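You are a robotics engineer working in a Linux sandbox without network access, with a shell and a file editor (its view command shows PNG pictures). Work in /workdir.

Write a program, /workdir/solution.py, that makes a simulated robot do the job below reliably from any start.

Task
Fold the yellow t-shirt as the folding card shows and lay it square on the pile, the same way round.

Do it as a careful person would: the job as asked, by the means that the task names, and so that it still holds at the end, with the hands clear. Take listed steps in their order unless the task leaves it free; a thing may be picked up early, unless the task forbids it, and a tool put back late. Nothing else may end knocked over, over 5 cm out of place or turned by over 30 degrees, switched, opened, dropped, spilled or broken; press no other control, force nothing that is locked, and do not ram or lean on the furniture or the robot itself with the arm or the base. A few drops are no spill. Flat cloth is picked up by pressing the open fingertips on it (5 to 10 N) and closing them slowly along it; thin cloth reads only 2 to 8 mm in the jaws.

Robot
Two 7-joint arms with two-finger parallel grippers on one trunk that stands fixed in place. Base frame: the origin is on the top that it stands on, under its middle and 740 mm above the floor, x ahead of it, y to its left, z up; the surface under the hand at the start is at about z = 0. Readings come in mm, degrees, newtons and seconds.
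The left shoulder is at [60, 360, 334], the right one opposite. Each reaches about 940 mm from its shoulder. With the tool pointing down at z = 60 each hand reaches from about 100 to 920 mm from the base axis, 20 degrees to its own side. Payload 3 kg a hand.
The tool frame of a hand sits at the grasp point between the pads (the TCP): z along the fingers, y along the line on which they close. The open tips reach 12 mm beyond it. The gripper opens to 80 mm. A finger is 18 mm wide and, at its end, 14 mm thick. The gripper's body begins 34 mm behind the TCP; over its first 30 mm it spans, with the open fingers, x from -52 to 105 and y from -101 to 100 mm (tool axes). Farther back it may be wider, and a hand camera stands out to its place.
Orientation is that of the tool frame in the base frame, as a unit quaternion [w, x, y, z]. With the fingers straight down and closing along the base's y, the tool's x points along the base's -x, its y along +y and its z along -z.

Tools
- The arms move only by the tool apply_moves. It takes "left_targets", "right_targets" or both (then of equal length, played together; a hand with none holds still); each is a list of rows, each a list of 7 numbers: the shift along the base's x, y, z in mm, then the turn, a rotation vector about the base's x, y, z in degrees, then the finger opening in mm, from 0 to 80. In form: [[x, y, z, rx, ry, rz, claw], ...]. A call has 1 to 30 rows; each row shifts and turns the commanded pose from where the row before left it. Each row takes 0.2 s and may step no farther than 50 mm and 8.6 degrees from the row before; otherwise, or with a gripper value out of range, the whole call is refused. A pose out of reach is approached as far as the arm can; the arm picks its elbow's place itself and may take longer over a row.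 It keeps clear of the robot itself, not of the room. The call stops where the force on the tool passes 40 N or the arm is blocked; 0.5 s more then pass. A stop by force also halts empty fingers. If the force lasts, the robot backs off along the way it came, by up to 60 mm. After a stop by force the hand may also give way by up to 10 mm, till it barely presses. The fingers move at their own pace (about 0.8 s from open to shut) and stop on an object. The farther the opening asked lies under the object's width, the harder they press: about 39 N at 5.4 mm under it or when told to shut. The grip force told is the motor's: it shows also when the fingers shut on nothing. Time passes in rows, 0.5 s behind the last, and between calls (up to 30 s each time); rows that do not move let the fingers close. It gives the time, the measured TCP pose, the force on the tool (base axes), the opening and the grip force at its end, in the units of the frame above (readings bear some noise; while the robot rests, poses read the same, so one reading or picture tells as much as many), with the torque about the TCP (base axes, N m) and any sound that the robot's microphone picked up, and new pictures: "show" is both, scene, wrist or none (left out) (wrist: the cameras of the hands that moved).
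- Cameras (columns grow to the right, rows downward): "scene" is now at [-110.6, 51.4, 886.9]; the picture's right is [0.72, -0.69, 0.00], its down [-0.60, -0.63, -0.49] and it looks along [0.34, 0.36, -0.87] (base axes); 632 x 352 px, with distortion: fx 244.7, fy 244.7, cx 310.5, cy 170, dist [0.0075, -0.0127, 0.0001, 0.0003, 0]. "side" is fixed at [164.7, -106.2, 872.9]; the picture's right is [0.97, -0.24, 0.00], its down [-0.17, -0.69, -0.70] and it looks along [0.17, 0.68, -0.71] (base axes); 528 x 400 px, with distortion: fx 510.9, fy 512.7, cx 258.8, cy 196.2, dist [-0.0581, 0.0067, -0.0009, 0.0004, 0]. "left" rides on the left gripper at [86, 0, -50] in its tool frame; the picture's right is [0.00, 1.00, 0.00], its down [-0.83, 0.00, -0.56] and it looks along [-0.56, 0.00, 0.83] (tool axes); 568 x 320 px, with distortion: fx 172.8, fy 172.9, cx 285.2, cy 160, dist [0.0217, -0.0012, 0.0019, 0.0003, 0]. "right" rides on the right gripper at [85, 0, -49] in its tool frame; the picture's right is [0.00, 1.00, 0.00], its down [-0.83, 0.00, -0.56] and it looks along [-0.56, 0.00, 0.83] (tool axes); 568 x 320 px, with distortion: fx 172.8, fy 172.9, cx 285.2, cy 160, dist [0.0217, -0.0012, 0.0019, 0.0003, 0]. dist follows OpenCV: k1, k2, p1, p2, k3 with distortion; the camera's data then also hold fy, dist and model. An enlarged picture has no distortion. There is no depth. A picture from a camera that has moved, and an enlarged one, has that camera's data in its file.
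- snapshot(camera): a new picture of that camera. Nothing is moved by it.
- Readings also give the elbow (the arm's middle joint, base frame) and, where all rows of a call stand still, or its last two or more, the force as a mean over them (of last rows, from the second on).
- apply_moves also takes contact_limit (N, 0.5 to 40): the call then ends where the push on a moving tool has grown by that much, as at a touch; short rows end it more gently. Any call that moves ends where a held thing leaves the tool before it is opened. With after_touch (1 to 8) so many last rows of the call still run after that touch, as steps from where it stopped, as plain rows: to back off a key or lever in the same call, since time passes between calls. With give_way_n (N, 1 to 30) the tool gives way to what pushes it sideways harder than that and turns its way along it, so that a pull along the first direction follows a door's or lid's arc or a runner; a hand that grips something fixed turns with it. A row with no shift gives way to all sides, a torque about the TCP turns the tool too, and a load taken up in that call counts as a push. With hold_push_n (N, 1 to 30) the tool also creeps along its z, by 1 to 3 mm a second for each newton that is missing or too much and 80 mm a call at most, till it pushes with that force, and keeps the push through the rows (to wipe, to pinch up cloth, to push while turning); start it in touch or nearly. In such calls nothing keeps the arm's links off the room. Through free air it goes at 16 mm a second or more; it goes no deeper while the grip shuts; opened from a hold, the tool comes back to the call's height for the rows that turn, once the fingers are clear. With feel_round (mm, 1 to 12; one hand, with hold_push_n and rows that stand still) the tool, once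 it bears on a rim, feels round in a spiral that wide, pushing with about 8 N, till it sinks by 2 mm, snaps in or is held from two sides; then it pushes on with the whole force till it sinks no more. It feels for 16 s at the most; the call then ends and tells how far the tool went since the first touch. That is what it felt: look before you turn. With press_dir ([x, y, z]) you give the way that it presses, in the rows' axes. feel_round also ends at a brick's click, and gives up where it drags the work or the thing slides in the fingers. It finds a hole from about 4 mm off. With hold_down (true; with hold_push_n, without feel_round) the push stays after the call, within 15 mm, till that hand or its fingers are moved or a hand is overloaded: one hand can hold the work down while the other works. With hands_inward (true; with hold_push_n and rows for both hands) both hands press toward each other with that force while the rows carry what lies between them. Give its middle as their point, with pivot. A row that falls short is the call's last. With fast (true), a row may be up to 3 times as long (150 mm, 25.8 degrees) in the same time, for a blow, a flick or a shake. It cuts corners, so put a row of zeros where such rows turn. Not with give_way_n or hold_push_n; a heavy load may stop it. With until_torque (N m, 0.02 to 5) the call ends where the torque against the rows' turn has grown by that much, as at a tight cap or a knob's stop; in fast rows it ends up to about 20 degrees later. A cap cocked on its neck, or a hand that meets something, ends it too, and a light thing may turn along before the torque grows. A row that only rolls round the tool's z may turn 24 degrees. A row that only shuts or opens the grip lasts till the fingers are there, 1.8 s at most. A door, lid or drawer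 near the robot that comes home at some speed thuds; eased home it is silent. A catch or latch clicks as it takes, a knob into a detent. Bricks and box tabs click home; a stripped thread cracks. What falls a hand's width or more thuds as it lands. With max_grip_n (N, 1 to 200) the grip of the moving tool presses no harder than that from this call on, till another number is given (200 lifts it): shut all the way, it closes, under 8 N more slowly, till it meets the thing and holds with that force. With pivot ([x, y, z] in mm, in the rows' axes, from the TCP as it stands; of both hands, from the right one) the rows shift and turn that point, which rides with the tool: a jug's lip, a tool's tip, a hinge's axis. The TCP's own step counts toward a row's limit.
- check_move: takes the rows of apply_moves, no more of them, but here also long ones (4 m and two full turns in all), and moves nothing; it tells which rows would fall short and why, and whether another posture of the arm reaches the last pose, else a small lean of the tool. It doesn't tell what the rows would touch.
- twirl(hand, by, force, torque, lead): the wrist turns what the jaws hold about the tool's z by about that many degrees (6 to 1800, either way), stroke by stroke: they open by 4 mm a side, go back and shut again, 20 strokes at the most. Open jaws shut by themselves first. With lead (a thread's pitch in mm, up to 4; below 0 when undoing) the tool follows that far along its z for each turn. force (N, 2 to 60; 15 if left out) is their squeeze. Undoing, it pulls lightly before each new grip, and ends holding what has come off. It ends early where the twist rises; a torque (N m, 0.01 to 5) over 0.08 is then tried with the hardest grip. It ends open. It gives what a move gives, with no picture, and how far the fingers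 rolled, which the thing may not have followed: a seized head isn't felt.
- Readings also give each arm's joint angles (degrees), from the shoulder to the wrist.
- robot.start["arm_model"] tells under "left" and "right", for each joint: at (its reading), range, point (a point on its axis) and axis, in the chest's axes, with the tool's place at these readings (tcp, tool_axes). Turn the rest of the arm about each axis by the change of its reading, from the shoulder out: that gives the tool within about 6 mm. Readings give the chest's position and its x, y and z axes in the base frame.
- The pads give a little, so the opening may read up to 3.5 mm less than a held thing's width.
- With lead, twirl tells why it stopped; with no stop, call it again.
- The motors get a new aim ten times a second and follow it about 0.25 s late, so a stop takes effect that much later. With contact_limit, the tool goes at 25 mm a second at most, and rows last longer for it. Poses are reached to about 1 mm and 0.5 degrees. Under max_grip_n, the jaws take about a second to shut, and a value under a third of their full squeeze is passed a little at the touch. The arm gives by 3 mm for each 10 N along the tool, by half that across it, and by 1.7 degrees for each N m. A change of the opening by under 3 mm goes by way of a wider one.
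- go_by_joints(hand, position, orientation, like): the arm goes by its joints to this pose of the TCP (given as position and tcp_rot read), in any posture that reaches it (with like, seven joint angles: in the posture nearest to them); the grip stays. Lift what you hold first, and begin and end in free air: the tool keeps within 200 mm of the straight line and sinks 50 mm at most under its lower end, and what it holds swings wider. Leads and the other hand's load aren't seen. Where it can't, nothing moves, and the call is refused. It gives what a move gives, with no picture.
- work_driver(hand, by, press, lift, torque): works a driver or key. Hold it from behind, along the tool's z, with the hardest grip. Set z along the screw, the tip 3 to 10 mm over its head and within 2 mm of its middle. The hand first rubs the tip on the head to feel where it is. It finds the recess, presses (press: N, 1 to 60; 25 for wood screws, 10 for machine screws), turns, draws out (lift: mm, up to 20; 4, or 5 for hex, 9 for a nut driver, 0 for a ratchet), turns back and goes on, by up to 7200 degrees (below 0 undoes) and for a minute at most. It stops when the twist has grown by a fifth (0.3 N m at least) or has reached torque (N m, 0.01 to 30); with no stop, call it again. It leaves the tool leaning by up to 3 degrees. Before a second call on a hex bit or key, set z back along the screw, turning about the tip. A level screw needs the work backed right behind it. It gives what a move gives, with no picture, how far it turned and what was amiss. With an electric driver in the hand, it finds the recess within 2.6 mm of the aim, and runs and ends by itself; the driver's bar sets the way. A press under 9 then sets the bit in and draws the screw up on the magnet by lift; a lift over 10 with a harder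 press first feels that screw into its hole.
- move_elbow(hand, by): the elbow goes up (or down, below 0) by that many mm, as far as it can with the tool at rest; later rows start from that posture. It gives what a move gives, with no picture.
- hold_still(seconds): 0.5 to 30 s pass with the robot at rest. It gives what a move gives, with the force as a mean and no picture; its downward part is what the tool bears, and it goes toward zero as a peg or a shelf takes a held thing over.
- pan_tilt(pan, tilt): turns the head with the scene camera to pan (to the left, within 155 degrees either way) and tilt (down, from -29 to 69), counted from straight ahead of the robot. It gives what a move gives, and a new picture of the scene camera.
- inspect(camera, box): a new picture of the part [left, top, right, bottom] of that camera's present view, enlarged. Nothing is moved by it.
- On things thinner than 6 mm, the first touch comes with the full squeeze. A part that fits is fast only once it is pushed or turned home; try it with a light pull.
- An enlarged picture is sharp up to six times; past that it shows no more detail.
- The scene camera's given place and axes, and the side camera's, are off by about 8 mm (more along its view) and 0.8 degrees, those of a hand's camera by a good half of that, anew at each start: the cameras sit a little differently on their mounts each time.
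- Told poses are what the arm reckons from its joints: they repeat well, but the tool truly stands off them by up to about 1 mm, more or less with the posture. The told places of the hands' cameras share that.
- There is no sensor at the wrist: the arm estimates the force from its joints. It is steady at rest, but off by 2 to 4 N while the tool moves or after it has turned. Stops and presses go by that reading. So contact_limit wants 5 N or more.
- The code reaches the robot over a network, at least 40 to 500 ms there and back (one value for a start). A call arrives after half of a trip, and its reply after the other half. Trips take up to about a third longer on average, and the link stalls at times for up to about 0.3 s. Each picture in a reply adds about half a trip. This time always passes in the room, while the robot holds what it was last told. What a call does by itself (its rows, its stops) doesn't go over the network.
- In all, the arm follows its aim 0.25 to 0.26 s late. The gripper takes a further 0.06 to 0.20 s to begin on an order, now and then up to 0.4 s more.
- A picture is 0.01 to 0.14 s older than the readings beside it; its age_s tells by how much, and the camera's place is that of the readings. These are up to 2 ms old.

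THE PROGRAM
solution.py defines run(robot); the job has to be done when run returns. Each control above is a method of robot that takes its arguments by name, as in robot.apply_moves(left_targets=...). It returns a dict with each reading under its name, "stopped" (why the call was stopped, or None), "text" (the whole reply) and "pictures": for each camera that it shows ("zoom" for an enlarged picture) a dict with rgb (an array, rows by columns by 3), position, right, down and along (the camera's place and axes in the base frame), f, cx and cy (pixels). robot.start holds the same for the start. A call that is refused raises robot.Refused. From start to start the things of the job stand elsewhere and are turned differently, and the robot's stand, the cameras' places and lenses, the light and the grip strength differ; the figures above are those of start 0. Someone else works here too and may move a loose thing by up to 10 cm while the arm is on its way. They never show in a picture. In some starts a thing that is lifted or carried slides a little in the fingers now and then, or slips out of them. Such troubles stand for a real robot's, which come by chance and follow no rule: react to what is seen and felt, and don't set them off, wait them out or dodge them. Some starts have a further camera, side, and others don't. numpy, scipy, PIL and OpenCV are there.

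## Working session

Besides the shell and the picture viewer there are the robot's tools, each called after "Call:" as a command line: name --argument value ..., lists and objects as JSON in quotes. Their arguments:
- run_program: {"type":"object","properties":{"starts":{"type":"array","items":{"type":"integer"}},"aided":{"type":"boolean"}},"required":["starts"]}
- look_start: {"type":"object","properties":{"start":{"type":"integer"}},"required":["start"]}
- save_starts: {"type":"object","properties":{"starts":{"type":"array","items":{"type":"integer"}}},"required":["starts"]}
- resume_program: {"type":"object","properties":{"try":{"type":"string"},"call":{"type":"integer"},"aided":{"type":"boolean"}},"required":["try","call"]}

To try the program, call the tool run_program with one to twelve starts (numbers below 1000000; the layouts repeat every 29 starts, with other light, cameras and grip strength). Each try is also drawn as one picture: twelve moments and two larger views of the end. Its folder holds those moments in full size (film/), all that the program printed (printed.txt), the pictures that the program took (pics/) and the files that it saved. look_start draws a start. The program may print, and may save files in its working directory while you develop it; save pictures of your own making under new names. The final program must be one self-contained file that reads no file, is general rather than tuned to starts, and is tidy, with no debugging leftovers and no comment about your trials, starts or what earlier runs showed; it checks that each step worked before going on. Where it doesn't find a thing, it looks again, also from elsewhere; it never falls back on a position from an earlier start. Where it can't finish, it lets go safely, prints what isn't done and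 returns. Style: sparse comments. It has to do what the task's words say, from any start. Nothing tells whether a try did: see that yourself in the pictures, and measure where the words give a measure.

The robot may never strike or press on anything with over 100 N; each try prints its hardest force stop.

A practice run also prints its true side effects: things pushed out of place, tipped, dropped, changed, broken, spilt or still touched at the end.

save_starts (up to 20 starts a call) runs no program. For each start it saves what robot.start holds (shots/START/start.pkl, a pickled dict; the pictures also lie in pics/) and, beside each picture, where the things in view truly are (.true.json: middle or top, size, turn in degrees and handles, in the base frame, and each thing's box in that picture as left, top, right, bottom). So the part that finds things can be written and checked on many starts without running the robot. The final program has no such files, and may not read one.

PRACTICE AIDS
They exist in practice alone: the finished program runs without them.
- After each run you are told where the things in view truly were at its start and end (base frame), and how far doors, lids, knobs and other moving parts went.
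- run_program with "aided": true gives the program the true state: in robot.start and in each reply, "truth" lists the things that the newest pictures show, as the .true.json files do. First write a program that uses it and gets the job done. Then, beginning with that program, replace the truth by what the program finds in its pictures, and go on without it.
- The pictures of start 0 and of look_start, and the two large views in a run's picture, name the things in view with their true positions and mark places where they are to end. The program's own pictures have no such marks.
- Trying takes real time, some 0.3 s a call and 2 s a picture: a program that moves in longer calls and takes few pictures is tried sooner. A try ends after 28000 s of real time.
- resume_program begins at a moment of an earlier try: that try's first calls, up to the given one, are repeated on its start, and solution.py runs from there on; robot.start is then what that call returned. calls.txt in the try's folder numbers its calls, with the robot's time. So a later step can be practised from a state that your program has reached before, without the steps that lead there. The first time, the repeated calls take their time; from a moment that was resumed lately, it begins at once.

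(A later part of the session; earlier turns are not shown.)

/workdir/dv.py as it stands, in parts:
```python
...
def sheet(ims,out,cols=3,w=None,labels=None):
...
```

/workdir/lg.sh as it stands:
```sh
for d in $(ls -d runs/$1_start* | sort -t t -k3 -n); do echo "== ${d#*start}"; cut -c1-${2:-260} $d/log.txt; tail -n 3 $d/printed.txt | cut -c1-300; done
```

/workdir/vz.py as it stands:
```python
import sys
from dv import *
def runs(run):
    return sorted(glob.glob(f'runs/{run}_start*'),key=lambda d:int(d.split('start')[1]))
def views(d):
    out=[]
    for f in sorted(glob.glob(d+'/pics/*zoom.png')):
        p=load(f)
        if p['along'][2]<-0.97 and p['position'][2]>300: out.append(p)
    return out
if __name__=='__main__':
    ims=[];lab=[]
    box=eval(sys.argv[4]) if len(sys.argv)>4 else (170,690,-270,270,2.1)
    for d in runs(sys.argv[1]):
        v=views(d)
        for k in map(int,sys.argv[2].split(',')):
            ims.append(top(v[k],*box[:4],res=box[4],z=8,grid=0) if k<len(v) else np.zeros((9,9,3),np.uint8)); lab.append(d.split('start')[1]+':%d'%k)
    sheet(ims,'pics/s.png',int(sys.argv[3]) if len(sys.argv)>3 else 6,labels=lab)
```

Call:
run_program --starts '[12,41,70,99,128,157,186,215,244,273,302,331]' --aided true

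```text
start 12: the program ran to its end; ended at 117 s after 55 calls; force stops 0; side effects: none; picture: runs/015_start12/film.png
truly, at the start (base frame, mm): yellow t-shirt middle [436.0, 0.0, 2.0], its own corners (two of the hem, then the upper outer ends) [[193.0, 150.0, 2.0], [217.0, -182.0, 2.0], [568.0, -243.0, 3.0], [533.0, 260.0, 3.0]], the middle of its top edge [639.0, 15.0, 2.0], 100% lying open; folding card middle [642.0, 457.0, 107.0], turned -88.0 degrees; leaflet middle [689.0, -500.0, 133.0], turned -90.0 degrees; small wire guard middle [350.0, -410.0, 77.0], turned -90.0 degrees; folded red t-shirt middle [342.0, 416.0, 31.0], turned -102.0 degrees; black thumb nut middle [436.0, -496.0, 70.0], turned -90.0 degrees; spinner nut middle [350.0, -410.0, 61.0], turned -90.0 degrees; folded blue t-shirt middle [351.0, 415.0, 10.0], turned -105.0 degrees; cracked propeller middle [350.0, -410.0, 40.0], turned -70.0 degrees; exhaust fan middle [350.0, -410.0, 37.0], turned -90.0 degrees; black thumb nut middle [264.0, -324.0, 70.0], turned -90.0 degrees
truly, at the end (base frame, mm): yellow t-shirt middle [526.0, -2.0, 13.0], its own corners (two of the hem, then the upper outer ends) [[626.0, 84.0, 17.0], [640.0, -48.0, 14.0], [558.0, 39.0, 15.0], [562.0, -12.0, 10.0]], the middle of its top edge [632.0, 19.0, 2.0], 28% lying open; folded red t-shirt middle [342.0, 416.0, 31.0], turned -102.0 degrees; small wire guard middle [350.0, -410.0, 77.0], turned -90.0 degrees; spinner nut middle [350.0, -410.0, 61.0], turned -90.0 degrees; black thumb nut middle [264.0, -324.0, 70.0], turned -90.0 degrees; folded blue t-shirt middle [351.0, 415.0, 10.0], turned -105.0 degrees; cracked propeller middle [350.0, -410.0, 40.0], turned -70.0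 degrees; exhaust fan middle [350.0, -410.0, 37.0], turned -90.0 degrees; black thumb nut middle [436.0, -496.0, 70.0], turned -90.0 degrees; folding card middle [642.0, 457.0, 107.0], turned -88.0 degrees; leaflet middle [689.0, -500.0, 133.0], turned -90.0 degrees

start 41: the program ran to its end; ended at 123 s after 57 calls; force stops 0; side effects: pressed on wallx+ with the arm or base; picture: runs/015_start41/film.png
truly, at the start (base frame, mm): yellow t-shirt middle [436.0, 0.0, 2.0], its own corners (two of the hem, then the upper outer ends) [[193.0, 150.0, 2.0], [217.0, -182.0, 2.0], [568.0, -243.0, 3.0], [533.0, 260.0, 3.0]], the middle of its top edge [639.0, 15.0, 2.0], 100% lying open; leaflet middle [689.0, -500.0, 133.0], turned -90.0 degrees; folding card middle [642.0, 457.0, 107.0], turned -88.0 degrees; black thumb nut middle [436.0, -496.0, 70.0], turned -90.0 degrees; small wire guard middle [350.0, -410.0, 77.0], turned -90.0 degrees; folded red t-shirt middle [342.0, 416.0, 31.0], turned -102.0 degrees; cracked propeller middle [350.0, -410.0, 40.0], turned -70.0 degrees; exhaust fan middle [350.0, -410.0, 37.0], turned -90.0 degrees; folded blue t-shirt middle [351.0, 415.0, 10.0], turned -105.0 degrees; black thumb nut middle [264.0, -324.0, 70.0], turned -90.0 degrees
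truly, at the end (base frame, mm): yellow t-shirt middle [510.0, -5.0, 14.0], its own corners (two of the hem, then the upper outer ends) [[582.0, 105.0, 35.0], [588.0, -87.0, 31.0], [537.0, 51.0, 16.0], [535.0, -47.0, 13.0]], the middle of its top edge [631.0, 10.0, 2.0], 29% lying open; small wire guard middle [350.0, -410.0, 77.0], turned -90.0 degrees; black thumb nut middle [264.0, -324.0, 70.0], turned -90.0 degrees; spinner nut middle [350.0, -410.0, 61.0], turned -90.0 degrees; cracked propeller middle [350.0, -410.0, 40.0], turned -70.0 degrees; exhaust fan middle [350.0, -410.0, 37.0], turned -90.0 degrees; black thumb nut middle [436.0, -496.0, 70.0], turned -90.0 degrees; folded red t-shirt middle [342.0, 416.0, 31.0], turned -102.0 degrees; leaflet middle [689.0, -500.0, 133.0], turned -90.0 degrees; folded blue t-shirt middle [351.0, 415.0, 10.0], turned -105.0 degrees; folding card middle [642.0, 457.0, 107.0], turned -88.0 degrees

start 70: the program ran to its end; ended at 109 s after 45 calls; force stops 1, the hardest at 40 N; side effects: none; picture: runs/015_start70/film.png
truly, at the start (base frame, mm): yellow t-shirt middle [436.0, 1.0, 2.0], its own corners (two of the hem, then the upper outer ends) [[193.0, 150.0, 2.0], [217.0, -182.0, 2.0], [568.0, -243.0, 3.0], [533.0, 260.0, 3.0]], the middle of its top edge [639.0, 15.0, 2.0], 100% lying open; folding card middle [642.0, 457.0, 107.0], turned -88.0 degrees; small wire guard middle [350.0, -410.0, 77.0], turned -90.0 degrees; leaflet middle [689.0, -500.0, 133.0], turned -90.0 degrees; black thumb nut middle [436.0, -496.0, 70.0], turned -90.0 degrees; cracked propeller middle [350.0, -410.0, 40.0], turned -70.0 degrees; exhaust fan middle [350.0, -410.0, 37.0], turned -90.0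 degrees; black thumb nut middle [264.0, -324.0, 70.0], turned -90.0 degrees; folded red t-shirt middle [341.0, 416.0, 31.0], turned -102.0 degrees; folded blue t-shirt middle [351.0, 415.0, 10.0], turned -105.0 degrees
truly, at the end (base frame, mm): yellow t-shirt middle [516.0, 11.0, 12.0], its own corners (two of the hem, then the upper outer ends) [[623.0, 64.0, 21.0], [630.0, -8.0, 7.0], [546.0, 55.0, 9.0], [542.0, -6.0, 12.0]], the middle of its top edge [621.0, 31.0, 2.0], 27% lying open; small wire guard middle [350.0, -410.0, 77.0], turned -90.0 degrees; black thumb nut middle [264.0, -324.0, 70.0], turned -90.0 degrees; spinner nut middle [350.0, -410.0, 61.0], turned -90.0 degrees; cracked propeller middle [350.0, -410.0, 40.0], turned -70.0 degrees; exhaust fan middle [350.0, -410.0, 37.0], turned -90.0 degrees; black thumb nut middle [436.0, -496.0, 70.0], turned -90.0 degrees; leaflet middle [689.0, -500.0, 133.0], turned -90.0 degrees; folded red t-shirt middle [341.0, 416.0, 31.0], turned -102.0 degrees; folding card middle [642.0, 457.0, 107.0], turned -88.0 degrees

start 99: the program ran to its end; ended at 123 s after 55 calls; force stops 0; side effects: none; picture: runs/015_start99/film.png
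truly, at the start (base frame, mm): yellow t-shirt middle [436.0, 0.0, 2.0], its own corners (two of the hem, then the upper outer ends) [[193.0, 150.0, 2.0], [217.0, -182.0, 2.0], [568.0, -243.0, 3.0], [533.0, 260.0, 3.0]], the middle of its top edge [639.0, 15.0, 2.0], 100% lying open; folding card middle [642.0, 457.0, 107.0], turned -88.0 degrees; leaflet middle [689.0, -500.0, 133.0], turned -90.0 degrees; small wire guard middle [350.0, -410.0, 77.0], turned -90.0 degrees; black thumb nut middle [436.0, -496.0, 70.0], turned -90.0 degrees; cracked propeller middle [350.0, -410.0, 40.0], turned -70.0 degrees; exhaust fan middle [350.0, -410.0, 37.0], turned -90.0 degrees; black thumb nut middle [264.0, -324.0, 70.0], turned -90.0 degrees; folded red t-shirt middle [342.0, 416.0, 31.0], turned -102.0 degrees; folded blue t-shirt middle [351.0, 415.0, 10.0], turned -105.0 degrees
truly, at the end (base frame, mm): yellow t-shirt middle [524.0, 3.0, 12.0], its own corners (two of the hem, then the upper outer ends) [[586.0, 68.0, 28.0], [629.0, -77.0, 28.0], [537.0, 39.0, 15.0], [547.0, -41.0, 13.0]], the middle of its top edge [643.0, 10.0, 2.0], 30% lying open; small wire guard middle [350.0, -410.0, 77.0], turned -90.0 degrees; spinner nut middle [350.0, -410.0, 61.0], turned -90.0 degrees; black thumb nut middle [264.0, -324.0, 70.0], turned -90.0 degrees; black thumb nut middle [436.0, -496.0, 70.0], turned -90.0 degrees; cracked propeller middle [350.0, -410.0, 40.0], turned -70.0 degrees; folded red t-shirt middle [342.0, 416.0, 31.0], turned -102.0 degrees; exhaust fan middle [350.0, -410.0, 37.0], turned -90.0 degrees; folded blue t-shirt middle [351.0, 415.0, 10.0], turned -105.0 degrees; folding card middle [642.0, 457.0, 107.0], turned -88.0 degrees; leaflet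 middle [689.0, -500.0, 133.0], turned -90.0 degrees

start 128: the program ran to its end; ended at 110 s after 45 calls; force stops 0; side effects: none; picture: runs/015_start128/film.png
truly, at the start (base frame, mm): yellow t-shirt middle [436.0, 0.0, 2.0], its own corners (two of the hem, then the upper outer ends) [[193.0, 150.0, 2.0], [217.0, -182.0, 2.0], [568.0, -243.0, 3.0], [533.0, 260.0, 3.0]], the middle of its top edge [639.0, 15.0, 2.0], 100% lying open; leaflet middle [689.0, -500.0, 133.0], turned -90.0 degrees; folding card middle [642.0, 457.0, 107.0], turned -88.0 degrees; black thumb nut middle [436.0, -496.0, 70.0], turned -90.0 degrees; small wire guard middle [350.0, -410.0, 77.0], turned -90.0 degrees; spinner nut middle [350.0, -410.0, 61.0], turned -90.0 degrees; cracked propeller middle [350.0, -410.0, 40.0], turned -70.0 degrees; exhaust fan middle [350.0, -410.0, 37.0], turned -90.0 degrees; folded red t-shirt middle [342.0, 416.0, 31.0], turned -102.0 degrees; folded blue t-shirt middle [351.0, 415.0, 10.0], turned -105.0 degrees; black thumb nut middle [264.0, -324.0, 70.0], turned -90.0 degrees
truly, at the end (base frame, mm): yellow t-shirt middle [523.0, 5.0, 13.0], its own corners (two of the hem, then the upper outer ends) [[635.0, 82.0, 7.0], [643.0, -39.0, 8.0], [529.0, 66.0, 10.0], [557.0, -14.0, 12.0]], the middle of its top edge [629.0, 14.0, 2.0], 26% lying open; small wire guard middle [350.0, -410.0, 77.0], turned -90.0 degrees; black thumb nut middle [264.0, -324.0, 70.0], turned -90.0 degrees; spinner nut middle [350.0, -410.0, 61.0], turned -90.0 degrees; cracked propeller middle [350.0, -410.0, 40.0], turned -70.0 degrees; exhaust fan middle [350.0, -410.0, 37.0], turned -90.0 degrees; black thumb nut middle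 [436.0, -496.0, 70.0], turned -90.0 degrees; leaflet middle [689.0, -500.0, 133.0], turned -90.0 degrees; folded red t-shirt middle [342.0, 416.0, 31.0], turned -102.0 degrees; folding card middle [642.0, 457.0, 107.0], turned -88.0 degrees; folded blue t-shirt middle [351.0, 415.0, 10.0], turned -105.0 degrees

start 157: the program ran to its end; ended at 94 s after 55 calls; force stops 0; side effects: pressed on wallx+ with the arm or base; picture: runs/015_start157/film.png
truly, at the start (base frame, mm): yellow t-shirt middle [436.0, 0.0, 2.0], its own corners (two of the hem, then the upper outer ends) [[193.0, 150.0, 2.0], [217.0, -182.0, 2.0], [568.0, -243.0, 3.0], [533.0, 260.0, 3.0]], the middle of its top edge [639.0, 15.0, 2.0], 100% lying open; leaflet middle [689.0, -500.0, 133.0], turned -90.0 degrees; folding card middle [642.0, 457.0, 107.0], turned -88.0 degrees; folded red t-shirt middle [342.0, 416.0, 31.0], turned -102.0 degrees; folded blue t-shirt middle [351.0, 415.0, 10.0], turned -105.0 degrees; small wire guard middle [350.0, -410.0, 77.0], turned -90.0 degrees; cracked propeller middle [350.0, -410.0, 40.0], turned -70.0 degrees; exhaust fan middle [350.0, -410.0, 37.0], turned -90.0 degrees; black thumb nut middle [264.0, -324.0, 70.0], turned -90.0 degrees
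truly, at the end (base frame, mm): yellow t-shirt middle [435.0, 3.0, 7.0], its own corners (two of the hem, then the upper outer ends) [[206.0, 49.0, 8.0], [216.0, -81.0, 10.0], [537.0, 56.0, 22.0], [542.0, -17.0, 18.0]], the middle of its top edge [634.0, 26.0, 2.0], 55% lying open; black thumb nut middle [264.0, -324.0, 70.0], turned -90.0 degrees; small wire guard middle [350.0, -410.0, 77.0], turned -90.0 degrees; folded red t-shirt middle [342.0, 416.0, 31.0], turned -102.0 degrees; cracked propeller middle [350.0, -410.0, 40.0], turned -70.0 degrees; exhaust fan middle [350.0, -410.0, 37.0], turned -90.0 degrees; folded blue t-shirt middle [351.0, 415.0, 10.0], turned -105.0 degrees; folding card middle [642.0, 457.0, 107.0], turned -88.0 degrees; black thumb nut middle [436.0, -496.0, 70.0], turned -90.0 degrees

start 186: the program ran to its end; ended at 98 s after 45 calls; force stops 1, the hardest at 40 N; side effects: pressed on wallx+ with the arm or base; picture: runs/015_start186/film.png
truly, at the start (base frame, mm): yellow t-shirt middle [436.0, 0.0, 2.0], its own corners (two of the hem, then the upper outer ends) [[193.0, 150.0, 2.0], [217.0, -182.0, 2.0], [568.0, -243.0, 3.0], [533.0, 260.0, 3.0]], the middle of its top edge [639.0, 15.0, 2.0], 100% lying open; folding card middle [642.0, 457.0, 107.0], turned -88.0 degrees; small wire guard middle [350.0, -410.0, 77.0], turned -90.0 degrees; black thumb nut middle [264.0, -324.0, 70.0], turned -90.0 degrees; cracked propeller middle [350.0, -410.0, 40.0], turned -70.0 degrees; black thumb nut middle [436.0, -496.0, 70.0], turned -90.0 degrees; exhaust fan middle [350.0, -410.0, 37.0], turned -90.0 degrees; folded red t-shirt middle [342.0, 416.0, 31.0], turned -102.0 degrees; folded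 blue t-shirt middle [351.0, 415.0, 10.0], turned -105.0 degrees; leaflet middle [689.0, -500.0, 133.0], turned -90.0 degrees
truly, at the end (base frame, mm): yellow t-shirt middle [539.0, -9.0, 13.0], its own corners (two of the hem, then the upper outer ends) [[641.0, 92.0, 23.0], [577.0, -65.0, 32.0], [540.0, 55.0, 10.0], [571.0, -17.0, 10.0]], the middle of its top edge [639.0, 11.0, 2.0], 26% lying open; small wire guard middle [350.0, -410.0, 77.0], turned -90.0 degrees; spinner nut middle [350.0, -410.0, 61.0], turned -90.0 degrees; black thumb nut middle [264.0, -324.0, 70.0], turned -90.0 degrees; cracked propeller middle [350.0, -410.0, 40.0], turned -70.0 degrees; exhaust fan middle [350.0, -410.0, 37.0], turned -90.0 degrees; leaflet middle [689.0, -500.0, 133.0], turned -90.0 degrees; folded red t-shirt middle [342.0, 416.0, 31.0], turned -102.0 degrees; folding card middle [642.0, 457.0, 107.0], turned -88.0 degrees; folded blue t-shirt middle [351.0, 415.0, 10.0], turned -105.0 degrees

start 215: the program ran to its end; ended at 102 s after 45 calls; force stops 0; side effects: none; picture: runs/015_start215/film.png
truly, at the start (base frame, mm): yellow t-shirt middle [436.0, 1.0, 2.0], its own corners (two of the hem, then the upper outer ends) [[193.0, 150.0, 2.0], [217.0, -182.0, 2.0], [568.0, -243.0, 3.0], [533.0, 260.0, 3.0]], the middle of its top edge [639.0, 15.0, 2.0], 100% lying open; folding card middle [642.0, 457.0, 107.0], turned -88.0 degrees; small wire guard middle [350.0, -410.0, 77.0], turned -90.0 degrees; black thumb nut middle [436.0, -496.0, 70.0], turned -90.0 degrees; leaflet middle [689.0, -500.0, 133.0], turned -90.0 degrees; cracked propeller middle [350.0, -410.0, 40.0], turned -70.0 degrees; exhaust fan middle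 [350.0, -410.0, 37.0], turned -90.0 degrees; black thumb nut middle [264.0, -324.0, 70.0], turned -90.0 degrees; folded red t-shirt middle [341.0, 416.0, 31.0], turned -102.0 degrees; folded blue t-shirt middle [351.0, 415.0, 10.0], turned -105.0 degrees
truly, at the end (base frame, mm): yellow t-shirt middle [520.0, 8.0, 14.0], its own corners (two of the hem, then the upper outer ends) [[588.0, 56.0, 51.0], [596.0, -19.0, 41.0], [542.0, 53.0, 10.0], [528.0, -40.0, 13.0]], the middle of its top edge [626.0, 20.0, 2.0], 26% lying open; small wire guard middle [350.0, -410.0, 77.0], turned -90.0 degrees; black thumb nut middle [264.0, -324.0, 70.0], turned -90.0 degrees; spinner nut middle [350.0, -410.0, 61.0], turned -90.0 degrees; cracked propeller middle [350.0, -410.0, 40.0], turned -70.0 degrees; exhaust fan middle [350.0, -410.0, 37.0], turned -90.0 degrees; folded red t-shirt middle [341.0, 416.0, 31.0], turned -102.0 degrees; black thumb nut middle [436.0, -496.0, 70.0], turned -90.0 degrees; leaflet middle [689.0, -500.0, 133.0], turned -90.0 degrees; folded blue t-shirt middle [351.0, 415.0, 10.0], turned -105.0 degrees; folding card middle [642.0, 457.0, 107.0], turned -88.0 degrees

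start 244: the program ran to its end; ended at 103 s after 50 calls; force stops 0; side effects: none; picture: runs/015_start244/film.png
truly, at the start (base frame, mm): yellow t-shirt middle [436.0, 0.0, 2.0], its own corners (two of the hem, then the upper outer ends) [[193.0, 150.0, 2.0], [217.0, -182.0, 2.0], [568.0, -243.0, 3.0], [533.0, 260.0, 3.0]], the middle of its top edge [639.0, 15.0, 2.0], 100% lying open; folding card middle [642.0, 457.0, 107.0], turned -88.0 degrees; small wire guard middle [350.0, -410.0, 77.0], turned -90.0 degrees; spinner nut middle [350.0, -410.0, 61.0], turned -90.0 degrees; black thumb nut middle [264.0, -324.0, 70.0], turned -90.0 degrees; folded red t-shirt middle [342.0, 416.0, 31.0], turned -102.0 degrees; cracked propeller middle [350.0, -410.0, 40.0], turned -70.0 degrees; exhaust fan middle [350.0, -410.0, 37.0], turned -90.0 degrees; black thumb nut middle [436.0, -496.0, 70.0], turned -90.0 degrees; folded blue t-shirt middle [351.0, 415.0, 10.0], turned -105.0 degrees; leaflet middle [689.0, -500.0, 133.0], turned -90.0 degrees
truly, at the end (base frame, mm): yellow t-shirt middle [509.0, 7.0, 15.0], its own corners (two of the hem, then the upper outer ends) [[561.0, 126.0, 24.0], [503.0, 36.0, 44.0], [532.0, 70.0, 11.0], [556.0, -8.0, 10.0]], the middle of its top edge [628.0, 14.0, 2.0], 28% lying open; small wire guard middle [350.0, -410.0, 77.0], turned -90.0 degrees; spinner nut middle [350.0, -410.0, 61.0], turned -90.0 degrees; black thumb nut middle [264.0, -324.0, 70.0], turned -90.0 degrees; black thumb nut middle [436.0, -496.0, 70.0], turned -90.0 degrees; cracked propeller middle [350.0, -410.0, 40.0], turned -70.0 degrees; exhaust fan middle [350.0, -410.0, 37.0], turned -90.0 degrees; folded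 red t-shirt middle [342.0, 416.0, 31.0], turned -102.0 degrees; folded blue t-shirt middle [351.0, 415.0, 10.0], turned -105.0 degrees; folding card middle [642.0, 457.0, 107.0], turned -88.0 degrees; leaflet middle [689.0, -500.0, 133.0], turned -90.0 degrees

start 273: the program ran to its end; ended at 105 s after 45 calls; force stops 0; side effects: none; picture: runs/015_start273/film.png
truly, at the start (base frame, mm): yellow t-shirt middle [436.0, 0.0, 2.0], its own corners (two of the hem, then the upper outer ends) [[193.0, 150.0, 2.0], [217.0, -182.0, 2.0], [568.0, -243.0, 3.0], [533.0, 260.0, 3.0]], the middle of its top edge [639.0, 15.0, 2.0], 100% lying open; small wire guard middle [350.0, -410.0, 77.0], turned -90.0 degrees; folding card middle [642.0, 457.0, 107.0], turned -88.0 degrees; black thumb nut middle [436.0, -496.0, 70.0], turned -90.0 degrees; leaflet middle [689.0, -500.0, 133.0], turned -90.0 degrees; cracked propeller middle [350.0, -410.0, 40.0], turned -70.0 degrees; exhaust fan middle [350.0, -410.0, 37.0], turned -90.0 degrees; black thumb nut middle [264.0, -324.0, 70.0], turned -90.0 degrees; folded red t-shirt middle [342.0, 416.0, 31.0], turned -102.0 degrees; folded blue t-shirt middle [351.0, 415.0, 10.0], turned -105.0 degrees
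truly, at the end (base frame, mm): yellow t-shirt middle [518.0, 1.0, 13.0], its own corners (two of the hem, then the upper outer ends) [[550.0, 11.0, 23.0], [540.0, 10.0, 23.0], [541.0, 42.0, 14.0], [534.0, -33.0, 14.0]], the middle of its top edge [634.0, 14.0, 2.0], 28% lying open; small wire guard middle [350.0, -410.0, 77.0], turned -90.0 degrees; spinner nut middle [350.0, -410.0, 61.0], turned -90.0 degrees; black thumb nut middle [264.0, -324.0, 70.0], turned -90.0 degrees; black thumb nut middle [436.0, -496.0, 70.0], turned -90.0 degrees; cracked propeller middle [350.0, -410.0, 40.0], turned -70.0 degrees; exhaust fan middle [350.0, -410.0, 37.0], turned -90.0 degrees; folded red t-shirt middle [342.0, 416.0, 31.0], turned -102.0 degrees; folded blue t-shirt middle [351.0, 415.0, 10.0], turned -105.0 degrees; folding card middle [642.0, 457.0, 107.0], turned -88.0 degrees; leaflet middle [689.0, -500.0, 133.0], turned -90.0 degrees

start 302: the program ran to its end; ended at 122 s after 50 calls; force stops 0; side effects: none; picture: runs/015_start302/film.png
truly, at the start (base frame, mm): yellow t-shirt middle [436.0, 0.0, 2.0], its own corners (two of the hem, then the upper outer ends) [[193.0, 150.0, 2.0], [217.0, -182.0, 2.0], [568.0, -243.0, 3.0], [533.0, 260.0, 3.0]], the middle of its top edge [639.0, 15.0, 2.0], 100% lying open; leaflet middle [689.0, -500.0, 133.0], turned -90.0 degrees; black thumb nut middle [436.0, -496.0, 70.0], turned -90.0 degrees; small wire guard middle [350.0, -410.0, 77.0], turned -90.0 degrees; folding card middle [642.0, 457.0, 107.0], turned -88.0 degrees; cracked propeller middle [350.0, -410.0, 40.0], turned -70.0 degrees; exhaust fan middle [350.0, -410.0, 37.0], turned -90.0 degrees; black thumb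 nut middle [264.0, -324.0, 70.0], turned -90.0 degrees; folded red t-shirt middle [342.0, 416.0, 31.0], turned -102.0 degrees; folded blue t-shirt middle [351.0, 415.0, 10.0], turned -105.0 degrees; scrap tray middle [472.0, -650.0, 13.0], turned -90.0 degrees
truly, at the end (base frame, mm): yellow t-shirt middle [520.0, 7.0, 13.0], its own corners (two of the hem, then the upper outer ends) [[587.0, 39.0, 52.0], [631.0, -17.0, 18.0], [543.0, 64.0, 11.0], [560.0, -2.0, 11.0]], the middle of its top edge [629.0, 21.0, 2.0], 26% lying open; small wire guard middle [350.0, -410.0, 77.0], turned -90.0 degrees; spinner nut middle [350.0, -410.0, 61.0], turned -90.0 degrees; black thumb nut middle [264.0, -324.0, 70.0], turned -90.0 degrees; black thumb nut middle [436.0, -496.0, 70.0], turned -90.0 degrees; cracked propeller middle [350.0, -410.0, 40.0], turned -70.0 degrees; exhaust fan middle [350.0, -410.0, 37.0], turned -90.0 degrees; folded red t-shirt middle [342.0, 416.0, 31.0], turned -102.0 degrees; folded blue t-shirt middle [351.0, 415.0, 10.0], turned -105.0 degrees; folding card middle [642.0, 457.0, 107.0], turned -88.0 degrees; leaflet middle [689.0, -500.0, 133.0], turned -90.0 degrees

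start 331: the program ran to its end; ended at 114 s after 50 calls; force stops 0; side effects: none; picture: runs/015_start331/film.png
truly, at the start (base frame, mm): yellow t-shirt middle [436.0, 0.0, 2.0], its own corners (two of the hem, then the upper outer ends) [[193.0, 150.0, 2.0], [217.0, -182.0, 2.0], [568.0, -243.0, 3.0], [533.0, 260.0, 3.0]], the middle of its top edge [639.0, 15.0, 2.0], 100% lying open; leaflet middle [689.0, -500.0, 133.0], turned -90.0 degrees; folding card middle [642.0, 457.0, 107.0], turned -88.0 degrees; black thumb nut middle [436.0, -496.0, 70.0], turned -90.0 degrees; small wire guard middle [350.0, -410.0, 77.0], turned -90.0 degrees; cracked propeller middle [350.0, -410.0, 40.0], turned -70.0 degrees; exhaust fan middle [350.0, -410.0, 37.0], turned -90.0 degrees; folded red t-shirt middle [342.0, 416.0, 31.0], turned -102.0 degrees; folded blue t-shirt middle [351.0, 415.0, 10.0], turned -105.0 degrees; black thumb nut middle [264.0, -324.0, 70.0], turned -90.0 degrees
truly, at the end (base frame, mm): yellow t-shirt middle [521.0, 15.0, 13.0], its own corners (two of the hem, then the upper outer ends) [[630.0, 81.0, 20.0], [564.0, -5.0, 31.0], [532.0, 64.0, 9.0], [539.0, -13.0, 15.0]], the middle of its top edge [631.0, 28.0, 2.0], 27% lying open; small wire guard middle [350.0, -410.0, 77.0], turned -90.0 degrees; spinner nut middle [350.0, -410.0, 61.0], turned -90.0 degrees; black thumb nut middle [264.0, -324.0, 70.0], turned -90.0 degrees; black thumb nut middle [436.0, -496.0, 70.0], turned -90.0 degrees; cracked propeller middle [350.0, -410.0, 40.0], turned -70.0 degrees; folded red t-shirt middle [342.0, 416.0, 31.0], turned -102.0 degrees; exhaust fan middle [350.0, -410.0, 37.0], turned -90.0 degrees;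 folded blue t-shirt middle [351.0, 415.0, 10.0], turned -105.0 degrees; folding card middle [642.0, 457.0, 107.0], turned -88.0 degrees; leaflet middle [689.0, -500.0, 133.0], turned -90.0 degrees
```

```bash
cd /workdir; sh lg.sh 015 230 | grep -v own_c | grep -v 'shut \[([2-9][^(]*\]' | cut -c1-230 | head -70; python3 vz.py 015 1,3,4 9 "(170,690,-270,270,2.5)"
```

```text
== 12
{'sl': 'cuff', 'z': 50, 'lean': 35, 'hem': 'side', 'two': 0, 'hl': 0}
  shut [(0.0, 34.3, 14.7)] None
  shut [(0.0, 33.9, 14.7)] None
  shut [(3.0, 43.4, 15.5), (6.8, 28.9, 16.9)] None
   !! 110.3 ['stopped in row 10 (left hand): the arm was blocked (forearm on something outside); the commanded pose is now the measured one'] [157.0, 527.2, 597.1] [69.0, -258.0, 643.9]
PARK: t=110.3 wall=474 p=[515.0, 224.4, 297.3] F=[-0.3, 0.8, -1.2] gap=80.0 g=0.1 stop=stopped in row 10 (left hand): the arm was blocked (forearm on something outside); the com
== 41
{'sl': 'tip', 'z': 65, 'lean': 50, 'hem': 'side', 'two': 0, 'hl': 20}
  shut [(0.3, 0.1, 14.7)] None
  shut [(0.0, 22.8, 14.3)] None
  shut [(0.0, 21.4, 14.5)] None
  shut [(3.5, 31.6, 14.7), (3.5, 31.3, 16.7)] None
   !! 111.6 ['left hand out of reach, approached as far as the arm can: row 20 (row 20: the arm would meet the other arm; short by 16.0 mm and 0.0 degrees)'] [364.1, 461.2, 399.1] [220.2, -118.9, 486.0]
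   !! 116.3 ['stopped in row 7 (left hand): the arm was blocked (forearm on something outside); the commanded pose is now the measured one'] [285.0, 545.9, 481.0] [150.0, -213.0, 611.9]
PARK: t=116.3 wall=477 p=[519.4, 180.2, 249.8] F=[1.9, -0.7, -0.5] gap=80.0 g=0.1 stop=stopped in row 7 (left hand): the arm was blocked (forearm on something outside); the comm
   !! 119.8 ['left hand out of reach, approached as far as the arm can: row 8 (row 8: the arm would meet the other arm; short by 4.0 mm and 1.0 degrees)'] [276.0, 419.0, 572.1] [148.9, -213.1, 611.9]
   !! 122.8 ['stopped in row 6 (left hand): the arm was blocked (forearm on something outside); the commanded pose is now the measured one'] [145.0, 523.0, 604.1] [148.9, -213.1, 611.9]
== 70
{'sl': 'cuff', 'z': 40, 'lean': 30, 'hem': 'diag', 'two': 0, 'hl': 35}
  shut [(3.5, 29.3, 16.3), (7.4, 17.8, 17.1)] None
   !! 101.2 ['stopped in row 3 (right hand): the arm was blocked (hand on something outside); the commanded pose is now the measured one'] [376.1, 434.8, 364.1] [299.1, -155.1, 423.0]
   !! 103.4 ['stopped in row 8 (left hand): the arm was blocked (forearm on something outside); the commanded pose is now the measured one'] [301.9, 550.0, 442.8] [198.0, -197.0, 580.1]
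PARK: t=103.4 wall=473 p=[523.3, 207.6, 268.7] F=[-2.6, -3.2, 1.8] gap=79.7 g=0.0 stop=stopped in row 8 (left hand): the arm was blocked (forearm on something outside); the comm
   !! 106.3 ['left hand out of reach, approached as far as the arm can: row 8 (row 8: the arm would meet the other arm; short by 6.0 mm and 2.0 degrees)'] [299.2, 439.0, 542.1] [198.1, -196.0, 580.0]
   !! 108.4 ['stopped in row 5 (left hand): the force on the tool passed its limit at 40 N (the readings are from after the stop); the commanded pose is now the measured one'] [208.0, 540.1, 562.3] [198.1, -196.0, 580.0]
== 99
{'sl': 'tip', 'z': 50, 'lean': 35, 'hem': 'diag', 'two': 0, 'hl': 0}
   !! 75.5 ['stopped in row 6 (left hand): the arm was blocked (forearm on something outside); the commanded pose is now the measured one'] [-107.0, 503.9, 575.2] [-98.9, -479.1, 593.1]
near: t=75.5 wall=295 p=[327.0, 298.8, 340.4] F=[-0.1, 1.2, 0.9] gap=37.4 g=0.0 stop=stopped in row 6 (left hand): the arm was blocked (forearm on something outside); the comm
near: t=75.5 wall=295 p=[330.9, -272.9, 339.6] F=[-0.2, -1.1, 0.0] gap=37.7 g=0.1 stop=stopped in row 6 (left hand): the arm was blocked (forearm on something outside); the comm
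  shut [(0.0, 22.1, 332.8), (0.0, 25.5, 326.7)] None
   !! 88.4 ['left hand out of reach, approached as far as the arm can: row 14 (row 14: the arm would meet the other arm; short by 32.0 mm and 0.0 degrees)'] [61.0, 209.9, 624.0] [219.8, -269.9, 604.1]
  shut [(0.0, 22.1, 42.8), (4.9, 32.0, 16.7)] None
  shut [(7.0, 3.8, 16.7), (4.1, 31.8, 16.7)] None
== 128
{'sl': 'cuff', 'z': 65, 'lean': 50, 'hem': 'side', 'two': 1, 'hl': 20}
  shut [(1.9, 30.0, 15.3)] None
  shut [(6.7, 7.4, 17.9), (7.4, 28.1, 17.6)] None
   !! 104.1 ['stopped in row 7 (left hand): the arm was blocked (forearm on something outside); the commanded pose is now the measured one'] [284.9, 545.0, 481.1] [168.9, -237.0, 616.3]
PARK: t=104.1 wall=454 p=[537.4, 185.8, 253.6] F=[0.5, 3.3, 0.1] gap=80.0 g=0.1 stop=stopped in row 7 (left hand): the arm was blocked (forearm on something outside); the comm
   !! 106.5 ['left hand out of reach, approached as far as the arm can: row 8 (row 8: the arm would meet the other arm; short by 13.0 mm and 5.0 degrees)'] [288.0, 428.1, 557.1] [167.8, -235.8, 616.1]
   !! 109.6 ['stopped in row 5 (left hand): the arm was blocked (forearm on something outside); the commanded pose is now the measured one'] [178.9, 527.9, 587.1] [168.0, -235.0, 616.1]
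== 157
{'sl': 'tip', 'z': 40, 'lean': 30, 'hem': 'side', 'two': 1, 'hl': 35}
   !! 34.6 ['stopped in row 12 (left hand): the arm was blocked (forearm on something outside); the commanded pose is now the measured one'] [-38.9, 513.9, 605.1] [-99.3, -369.9, 619.0]
PARK: t=34.6 wall=122 p=[393.3, 367.9, 360.7] F=[0.3, -2.0, -3.1] gap=79.7 g=0.0 stop=stopped in row 12 (left hand): the arm was blocked (forearm on something outside); the com
   !! 63.6 ['right hand out of reach, approached as far as the arm can: row 1 (row 1: joint 1 at its end (1 is at the shoulder); short by 8.0 mm and 0.0 degrees)'] [-39.0, 512.9, 604.9] [22.9, -263.9, 644.0]
   !! 64.5 ['right hand out of reach, approached as far as the arm can: row 1 (row 1: joint 1, 5 at its end (1 is at the shoulder); short by 20.0 mm and 0.0 degrees)'] [-39.0, 512.9, 604.9] [36.1, -266.9, 646.0]
   !! 66.2 ['right hand out of reach, approached as far as the arm can: row 1 (row 1: joint 1, 5 at its end (1 is at the shoulder); short by 12.0 mm and 6.0 degrees)'] [-59.1, 471.0, 617.3] [39.0, -268.0, 647.1]
  shut [(0.0, 16.1, 338.3), (0.0, 16.8, 102.6)] None
   !! 75.0 ['right hand out of reach, approached as far as the arm can: row 8 (row 8: joint 5, 6 at its end (1 is at the shoulder); short by 4.0 mm and 2.0 degrees)'] [31.2, 462.0, 643.0] [152.0, -334.0, 645.9]
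  shut [(0.0, 16.6, 191.0), (0.0, 16.6, 187.3)] None
   !! 80.4 ['right hand out of reach, approached as far as the arm can: row 3 (row 3: joint 1, 6 at its end (1 is at the shoulder); short by 10.0 mm and 0.0 degrees)'] [106.0, 351.0, 657.0] [260.0, -334.0, 590.9]
   !! 81.7 ['right hand out of reach, approached as far as the arm can: row 3 (row 3: joint 1, 5, 6 at its end (1 is at the shoulder); short by 30.0 mm and 7.0 degrees)'] [55.9, 436.0, 652.1] [168.0, -308.2, 638.0]
   !! 84.3 ['right hand out of reach, approached as far as the arm can: row 2 (row 2: joint 1, 6 at its end (1 is at the shoulder); short by 6.0 mm and 0.0 degrees)'] [63.9, 424.0, 653.9] [187.2, -314.0, 630.9]
  shut [(18.0, 0.1, 193.2), (18.0, 0.0, 167.5)] None
   !! 85.6 ['right hand out of reach, approached as far as the arm can: row 1 (row 1: joint 1, 6 at its end (1 is at the shoulder); short by 11.0 mm and 1.0 degrees)'] [75.9, 399.1, 658.1] [203.2, -317.9, 624.1]
   !! 88.3 ['right hand out of reach, approached as far as the arm can: row 2 (row 2: joint 1, 5, 6 at its end (1 is at the shoulder); short by 19.0 mm and 1.0 degrees)'] [65.0, 423.1, 654.1] [177.0, -311.0, 634.9]
   !! 89.5 ['right hand out of reach, approached as far as the arm can: row 2 (row 2: joint 5, 6 at its end (1 is at the shoulder); short by 21.0 mm and 2.0 degrees)'] [41.0, 462.0, 644.0] [157.9, -329.2, 644.0]
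   !! 91.1 ['left hand out of reach, approached as far as the arm can: row 5 (row 5: the arm would meet the other arm; short by 21.0 mm and 6.0 degrees)'] [91.1, 366.9, 659.1] [158.9, -329.3, 643.9]
== 186
{'sl': 'cuff', 'z': 50, 'lean': 35, 'hem': 'diag', 'two': 1, 'hl': 0}
  shut [(1.9, 5.2, 14.6)] None
   !! 27.4 ['stopped in row 5 (left hand): the held thing left the tool; the commanded pose is now the measured one'] [141.1, 231.0, 622.8] [-99.1, -382.1, 617.8]
folded: t=27.4 wall=122 p=[248.8, 83.2, 33.7] F=[0.0, 0.7, 2.9] gap=0.6 g=0.0 stop=stopped in row 5 (left hand): the held thing left the tool; the commanded pose is now the 
   !! 80.3 ['stopped in row 2 (left hand): the force on the tool passed its limit at 40 N (the readings are from after the stop); the commanded pose is now the measured one'] [176.0, 223.1, 607.0] [-8.9, -142.0, 567.0]
  shut [(16.0, 0.1, 12.1), (17.0, 1.0, 18.8)] stopped in row 2 (left hand): the force on the tool passed its limit at 40 N (the readings are from after the stop); the commanded pose is now the measured one
   !! 93.2 ['stopped in row 7 (left hand): the arm was blocked (forearm on something outside); the commanded pose is now the measured one'] [270.0, 543.0, 504.9] [113.0, -183.8, 604.0]
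PARK: t=93.2 wall=409 p=[561.9, 163.7, 242.4] F=[0.0, 0.0, -2.3] gap=79.7 g=0.0 stop=stopped in row 7 (left hand): the arm was blocked (forearm on something outside); the comm
```

View /workdir/pics/s.png

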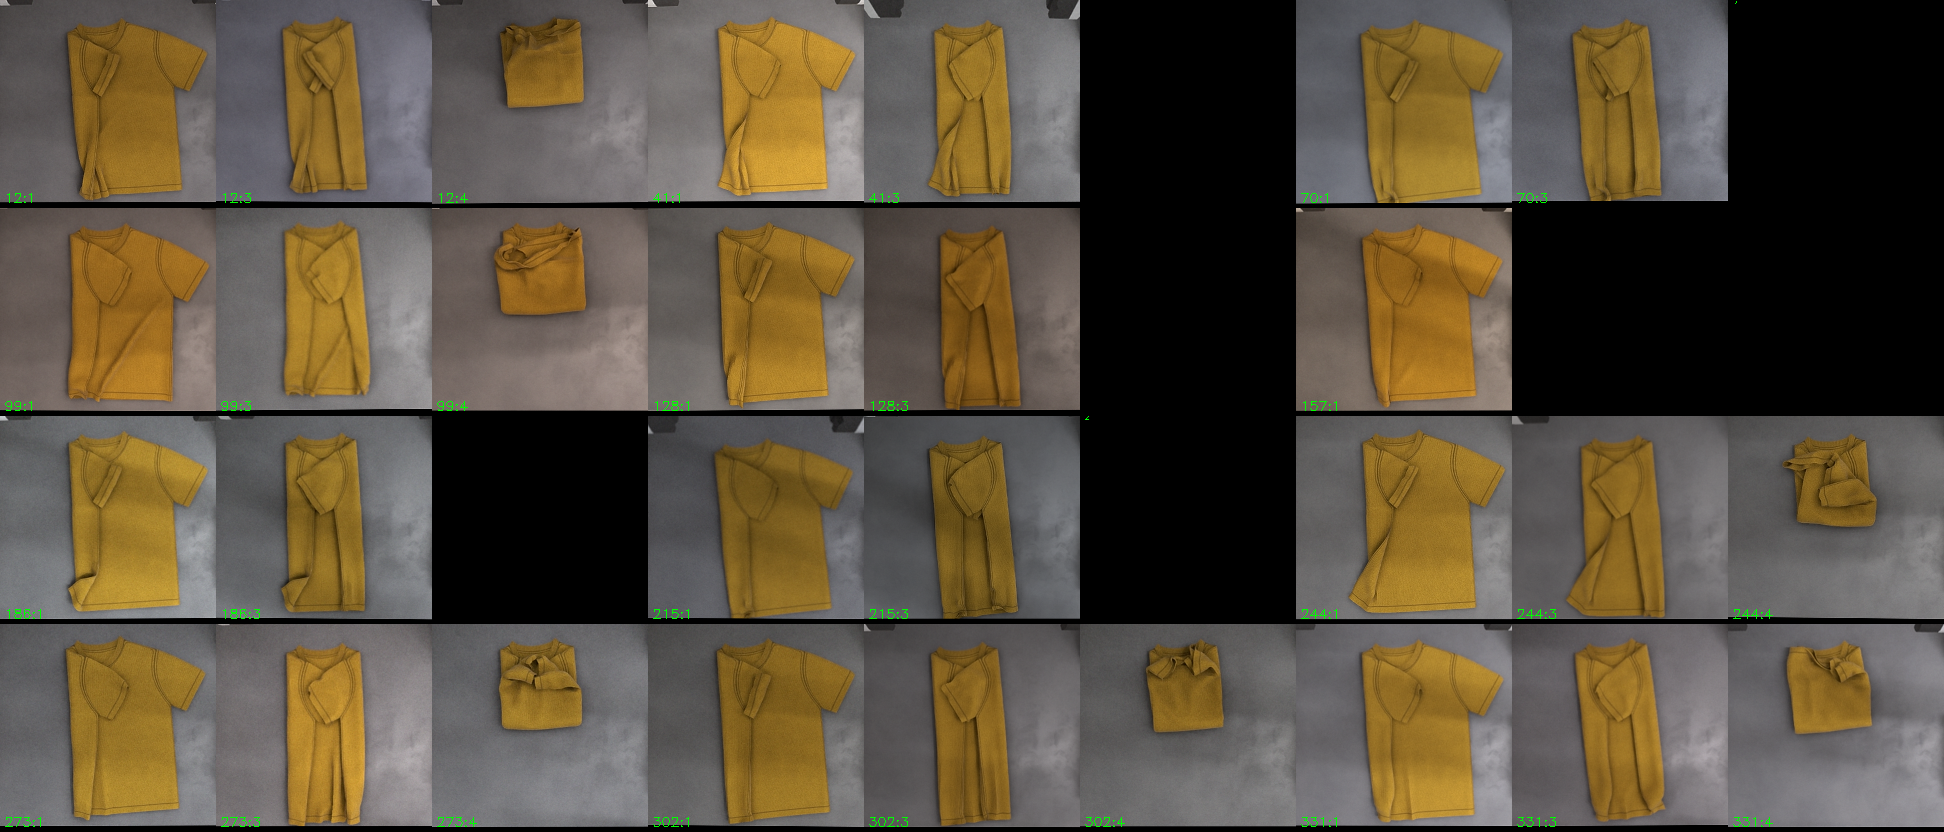

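```bash
cd /workdir; python3 - <<'E'
from dv import *
ims=[];lab=[]
for s in (12,41,70,128,186,215):
    f=sorted(glob.glob(f'runs/015_start{s}/film/*.png'))
    im=np.array(Image.open(f'runs/015_start{s}/film.png').convert('RGB'))
    ims.append(im[620:,:]); lab.append(s)
sheet(ims,'pics/s.png',2,900,lab)
E
for s in 12 70 128 215; do grep -n "hem folded\|right hem" runs/015_start$s/log.txt | cut -c1-250; tail -n 12 runs/015_start$s/calls.txt | tr '\n' ';'; echo; done
```

```text
11:right hem 87.5 {'own_corners': [[200.0, 57.0, 21.0], [210.0, -63.0, 17.0], [552.0, 36.0, 19.0], [554.0, -12.0, 12.0]], 'neck': [628.0, 15.0, 2.0], 'top_z': 38.0}
15:hem folded 113.3 {'own_corners': [[626.0, 84.0, 17.0], [640.0, -48.0, 14.0], [558.0, 39.0, 15.0], [562.0, -12.0, 10.0]], 'neck': [632.0, 19.0, 2.0], 'top_z': 51.0}
44 87.5 s inspect;45 91.0 s apply_moves;46 95.9 s apply_moves;47 97.0 s apply_moves;48 98.6 s apply_moves;49 105.1 s apply_moves;50 106.6 s apply_moves;51 107.8 s apply_moves;52 110.3 s apply_moves;53 113.3 s apply_moves;54 113.3 s inspect;55 116.7 s apply_moves;
9:right hem 75.3 {'own_corners': [[199.0, 27.0, 26.0], [213.0, -45.0, 29.0], [543.0, 56.0, 13.0], [541.0, -7.0, 15.0]], 'neck': [621.0, 31.0, 2.0], 'top_z': 29.0}
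15:hem folded 106.3 {'own_corners': [[623.0, 64.0, 21.0], [630.0, -8.0, 7.0], [546.0, 55.0, 9.0], [542.0, -6.0, 12.0]], 'neck': [621.0, 31.0, 2.0], 'top_z': 45.0}
34 75.6 s inspect;35 79.5 s apply_moves;36 85.4 s apply_moves;37 86.8 s apply_moves;38 88.6 s apply_moves;39 96.9 s apply_moves;40 98.7 s apply_moves;41 101.2 s apply_moves;42 103.4 s apply_moves;43 106.3 s apply_moves;44 106.6 s inspect;45 108.4 s apply_moves;
9:right hem 77.0 {'own_corners': [[201.0, 51.0, 22.0], [210.0, -64.0, 17.0], [524.0, 65.0, 24.0], [556.0, -13.0, 13.0]], 'neck': [630.0, 15.0, 2.0], 'top_z': 28.0}
14:hem folded 106.5 {'own_corners': [[635.0, 82.0, 7.0], [643.0, -39.0, 8.0], [529.0, 66.0, 10.0], [557.0, -14.0, 12.0]], 'neck': [629.0, 14.0, 2.0], 'top_z': 39.0}
34 77.3 s inspect;35 81.3 s apply_moves;36 87.4 s apply_moves;37 88.9 s apply_moves;38 90.7 s apply_moves;39 98.1 s apply_moves;40 99.9 s apply_moves;41 101.9 s apply_moves;42 104.1 s apply_moves;43 106.5 s apply_moves;44 106.9 s inspect;45 109.6 s apply_moves;
9:right hem 71.3 {'own_corners': [[203.0, 18.0, 22.0], [228.0, -60.0, 22.0], [533.0, 49.0, 21.0], [524.0, -39.0, 15.0]], 'neck': [624.0, 22.0, 2.0], 'top_z': 23.0}
14:hem folded 99.2 {'own_corners': [[588.0, 56.0, 51.0], [596.0, -19.0, 41.0], [542.0, 53.0, 10.0], [528.0, -40.0, 13.0]], 'neck': [626.0, 20.0, 2.0], 'top_z': 51.0}
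34 71.5 s inspect;35 75.1 s apply_moves;36 81.3 s apply_moves;37 82.5 s apply_moves;38 84.2 s apply_moves;39 91.0 s apply_moves;40 92.6 s apply_moves;41 93.8 s apply_moves;42 95.7 s apply_moves;43 99.2 s apply_moves;44 99.3 s inspect;45 101.8 s apply_moves;
```

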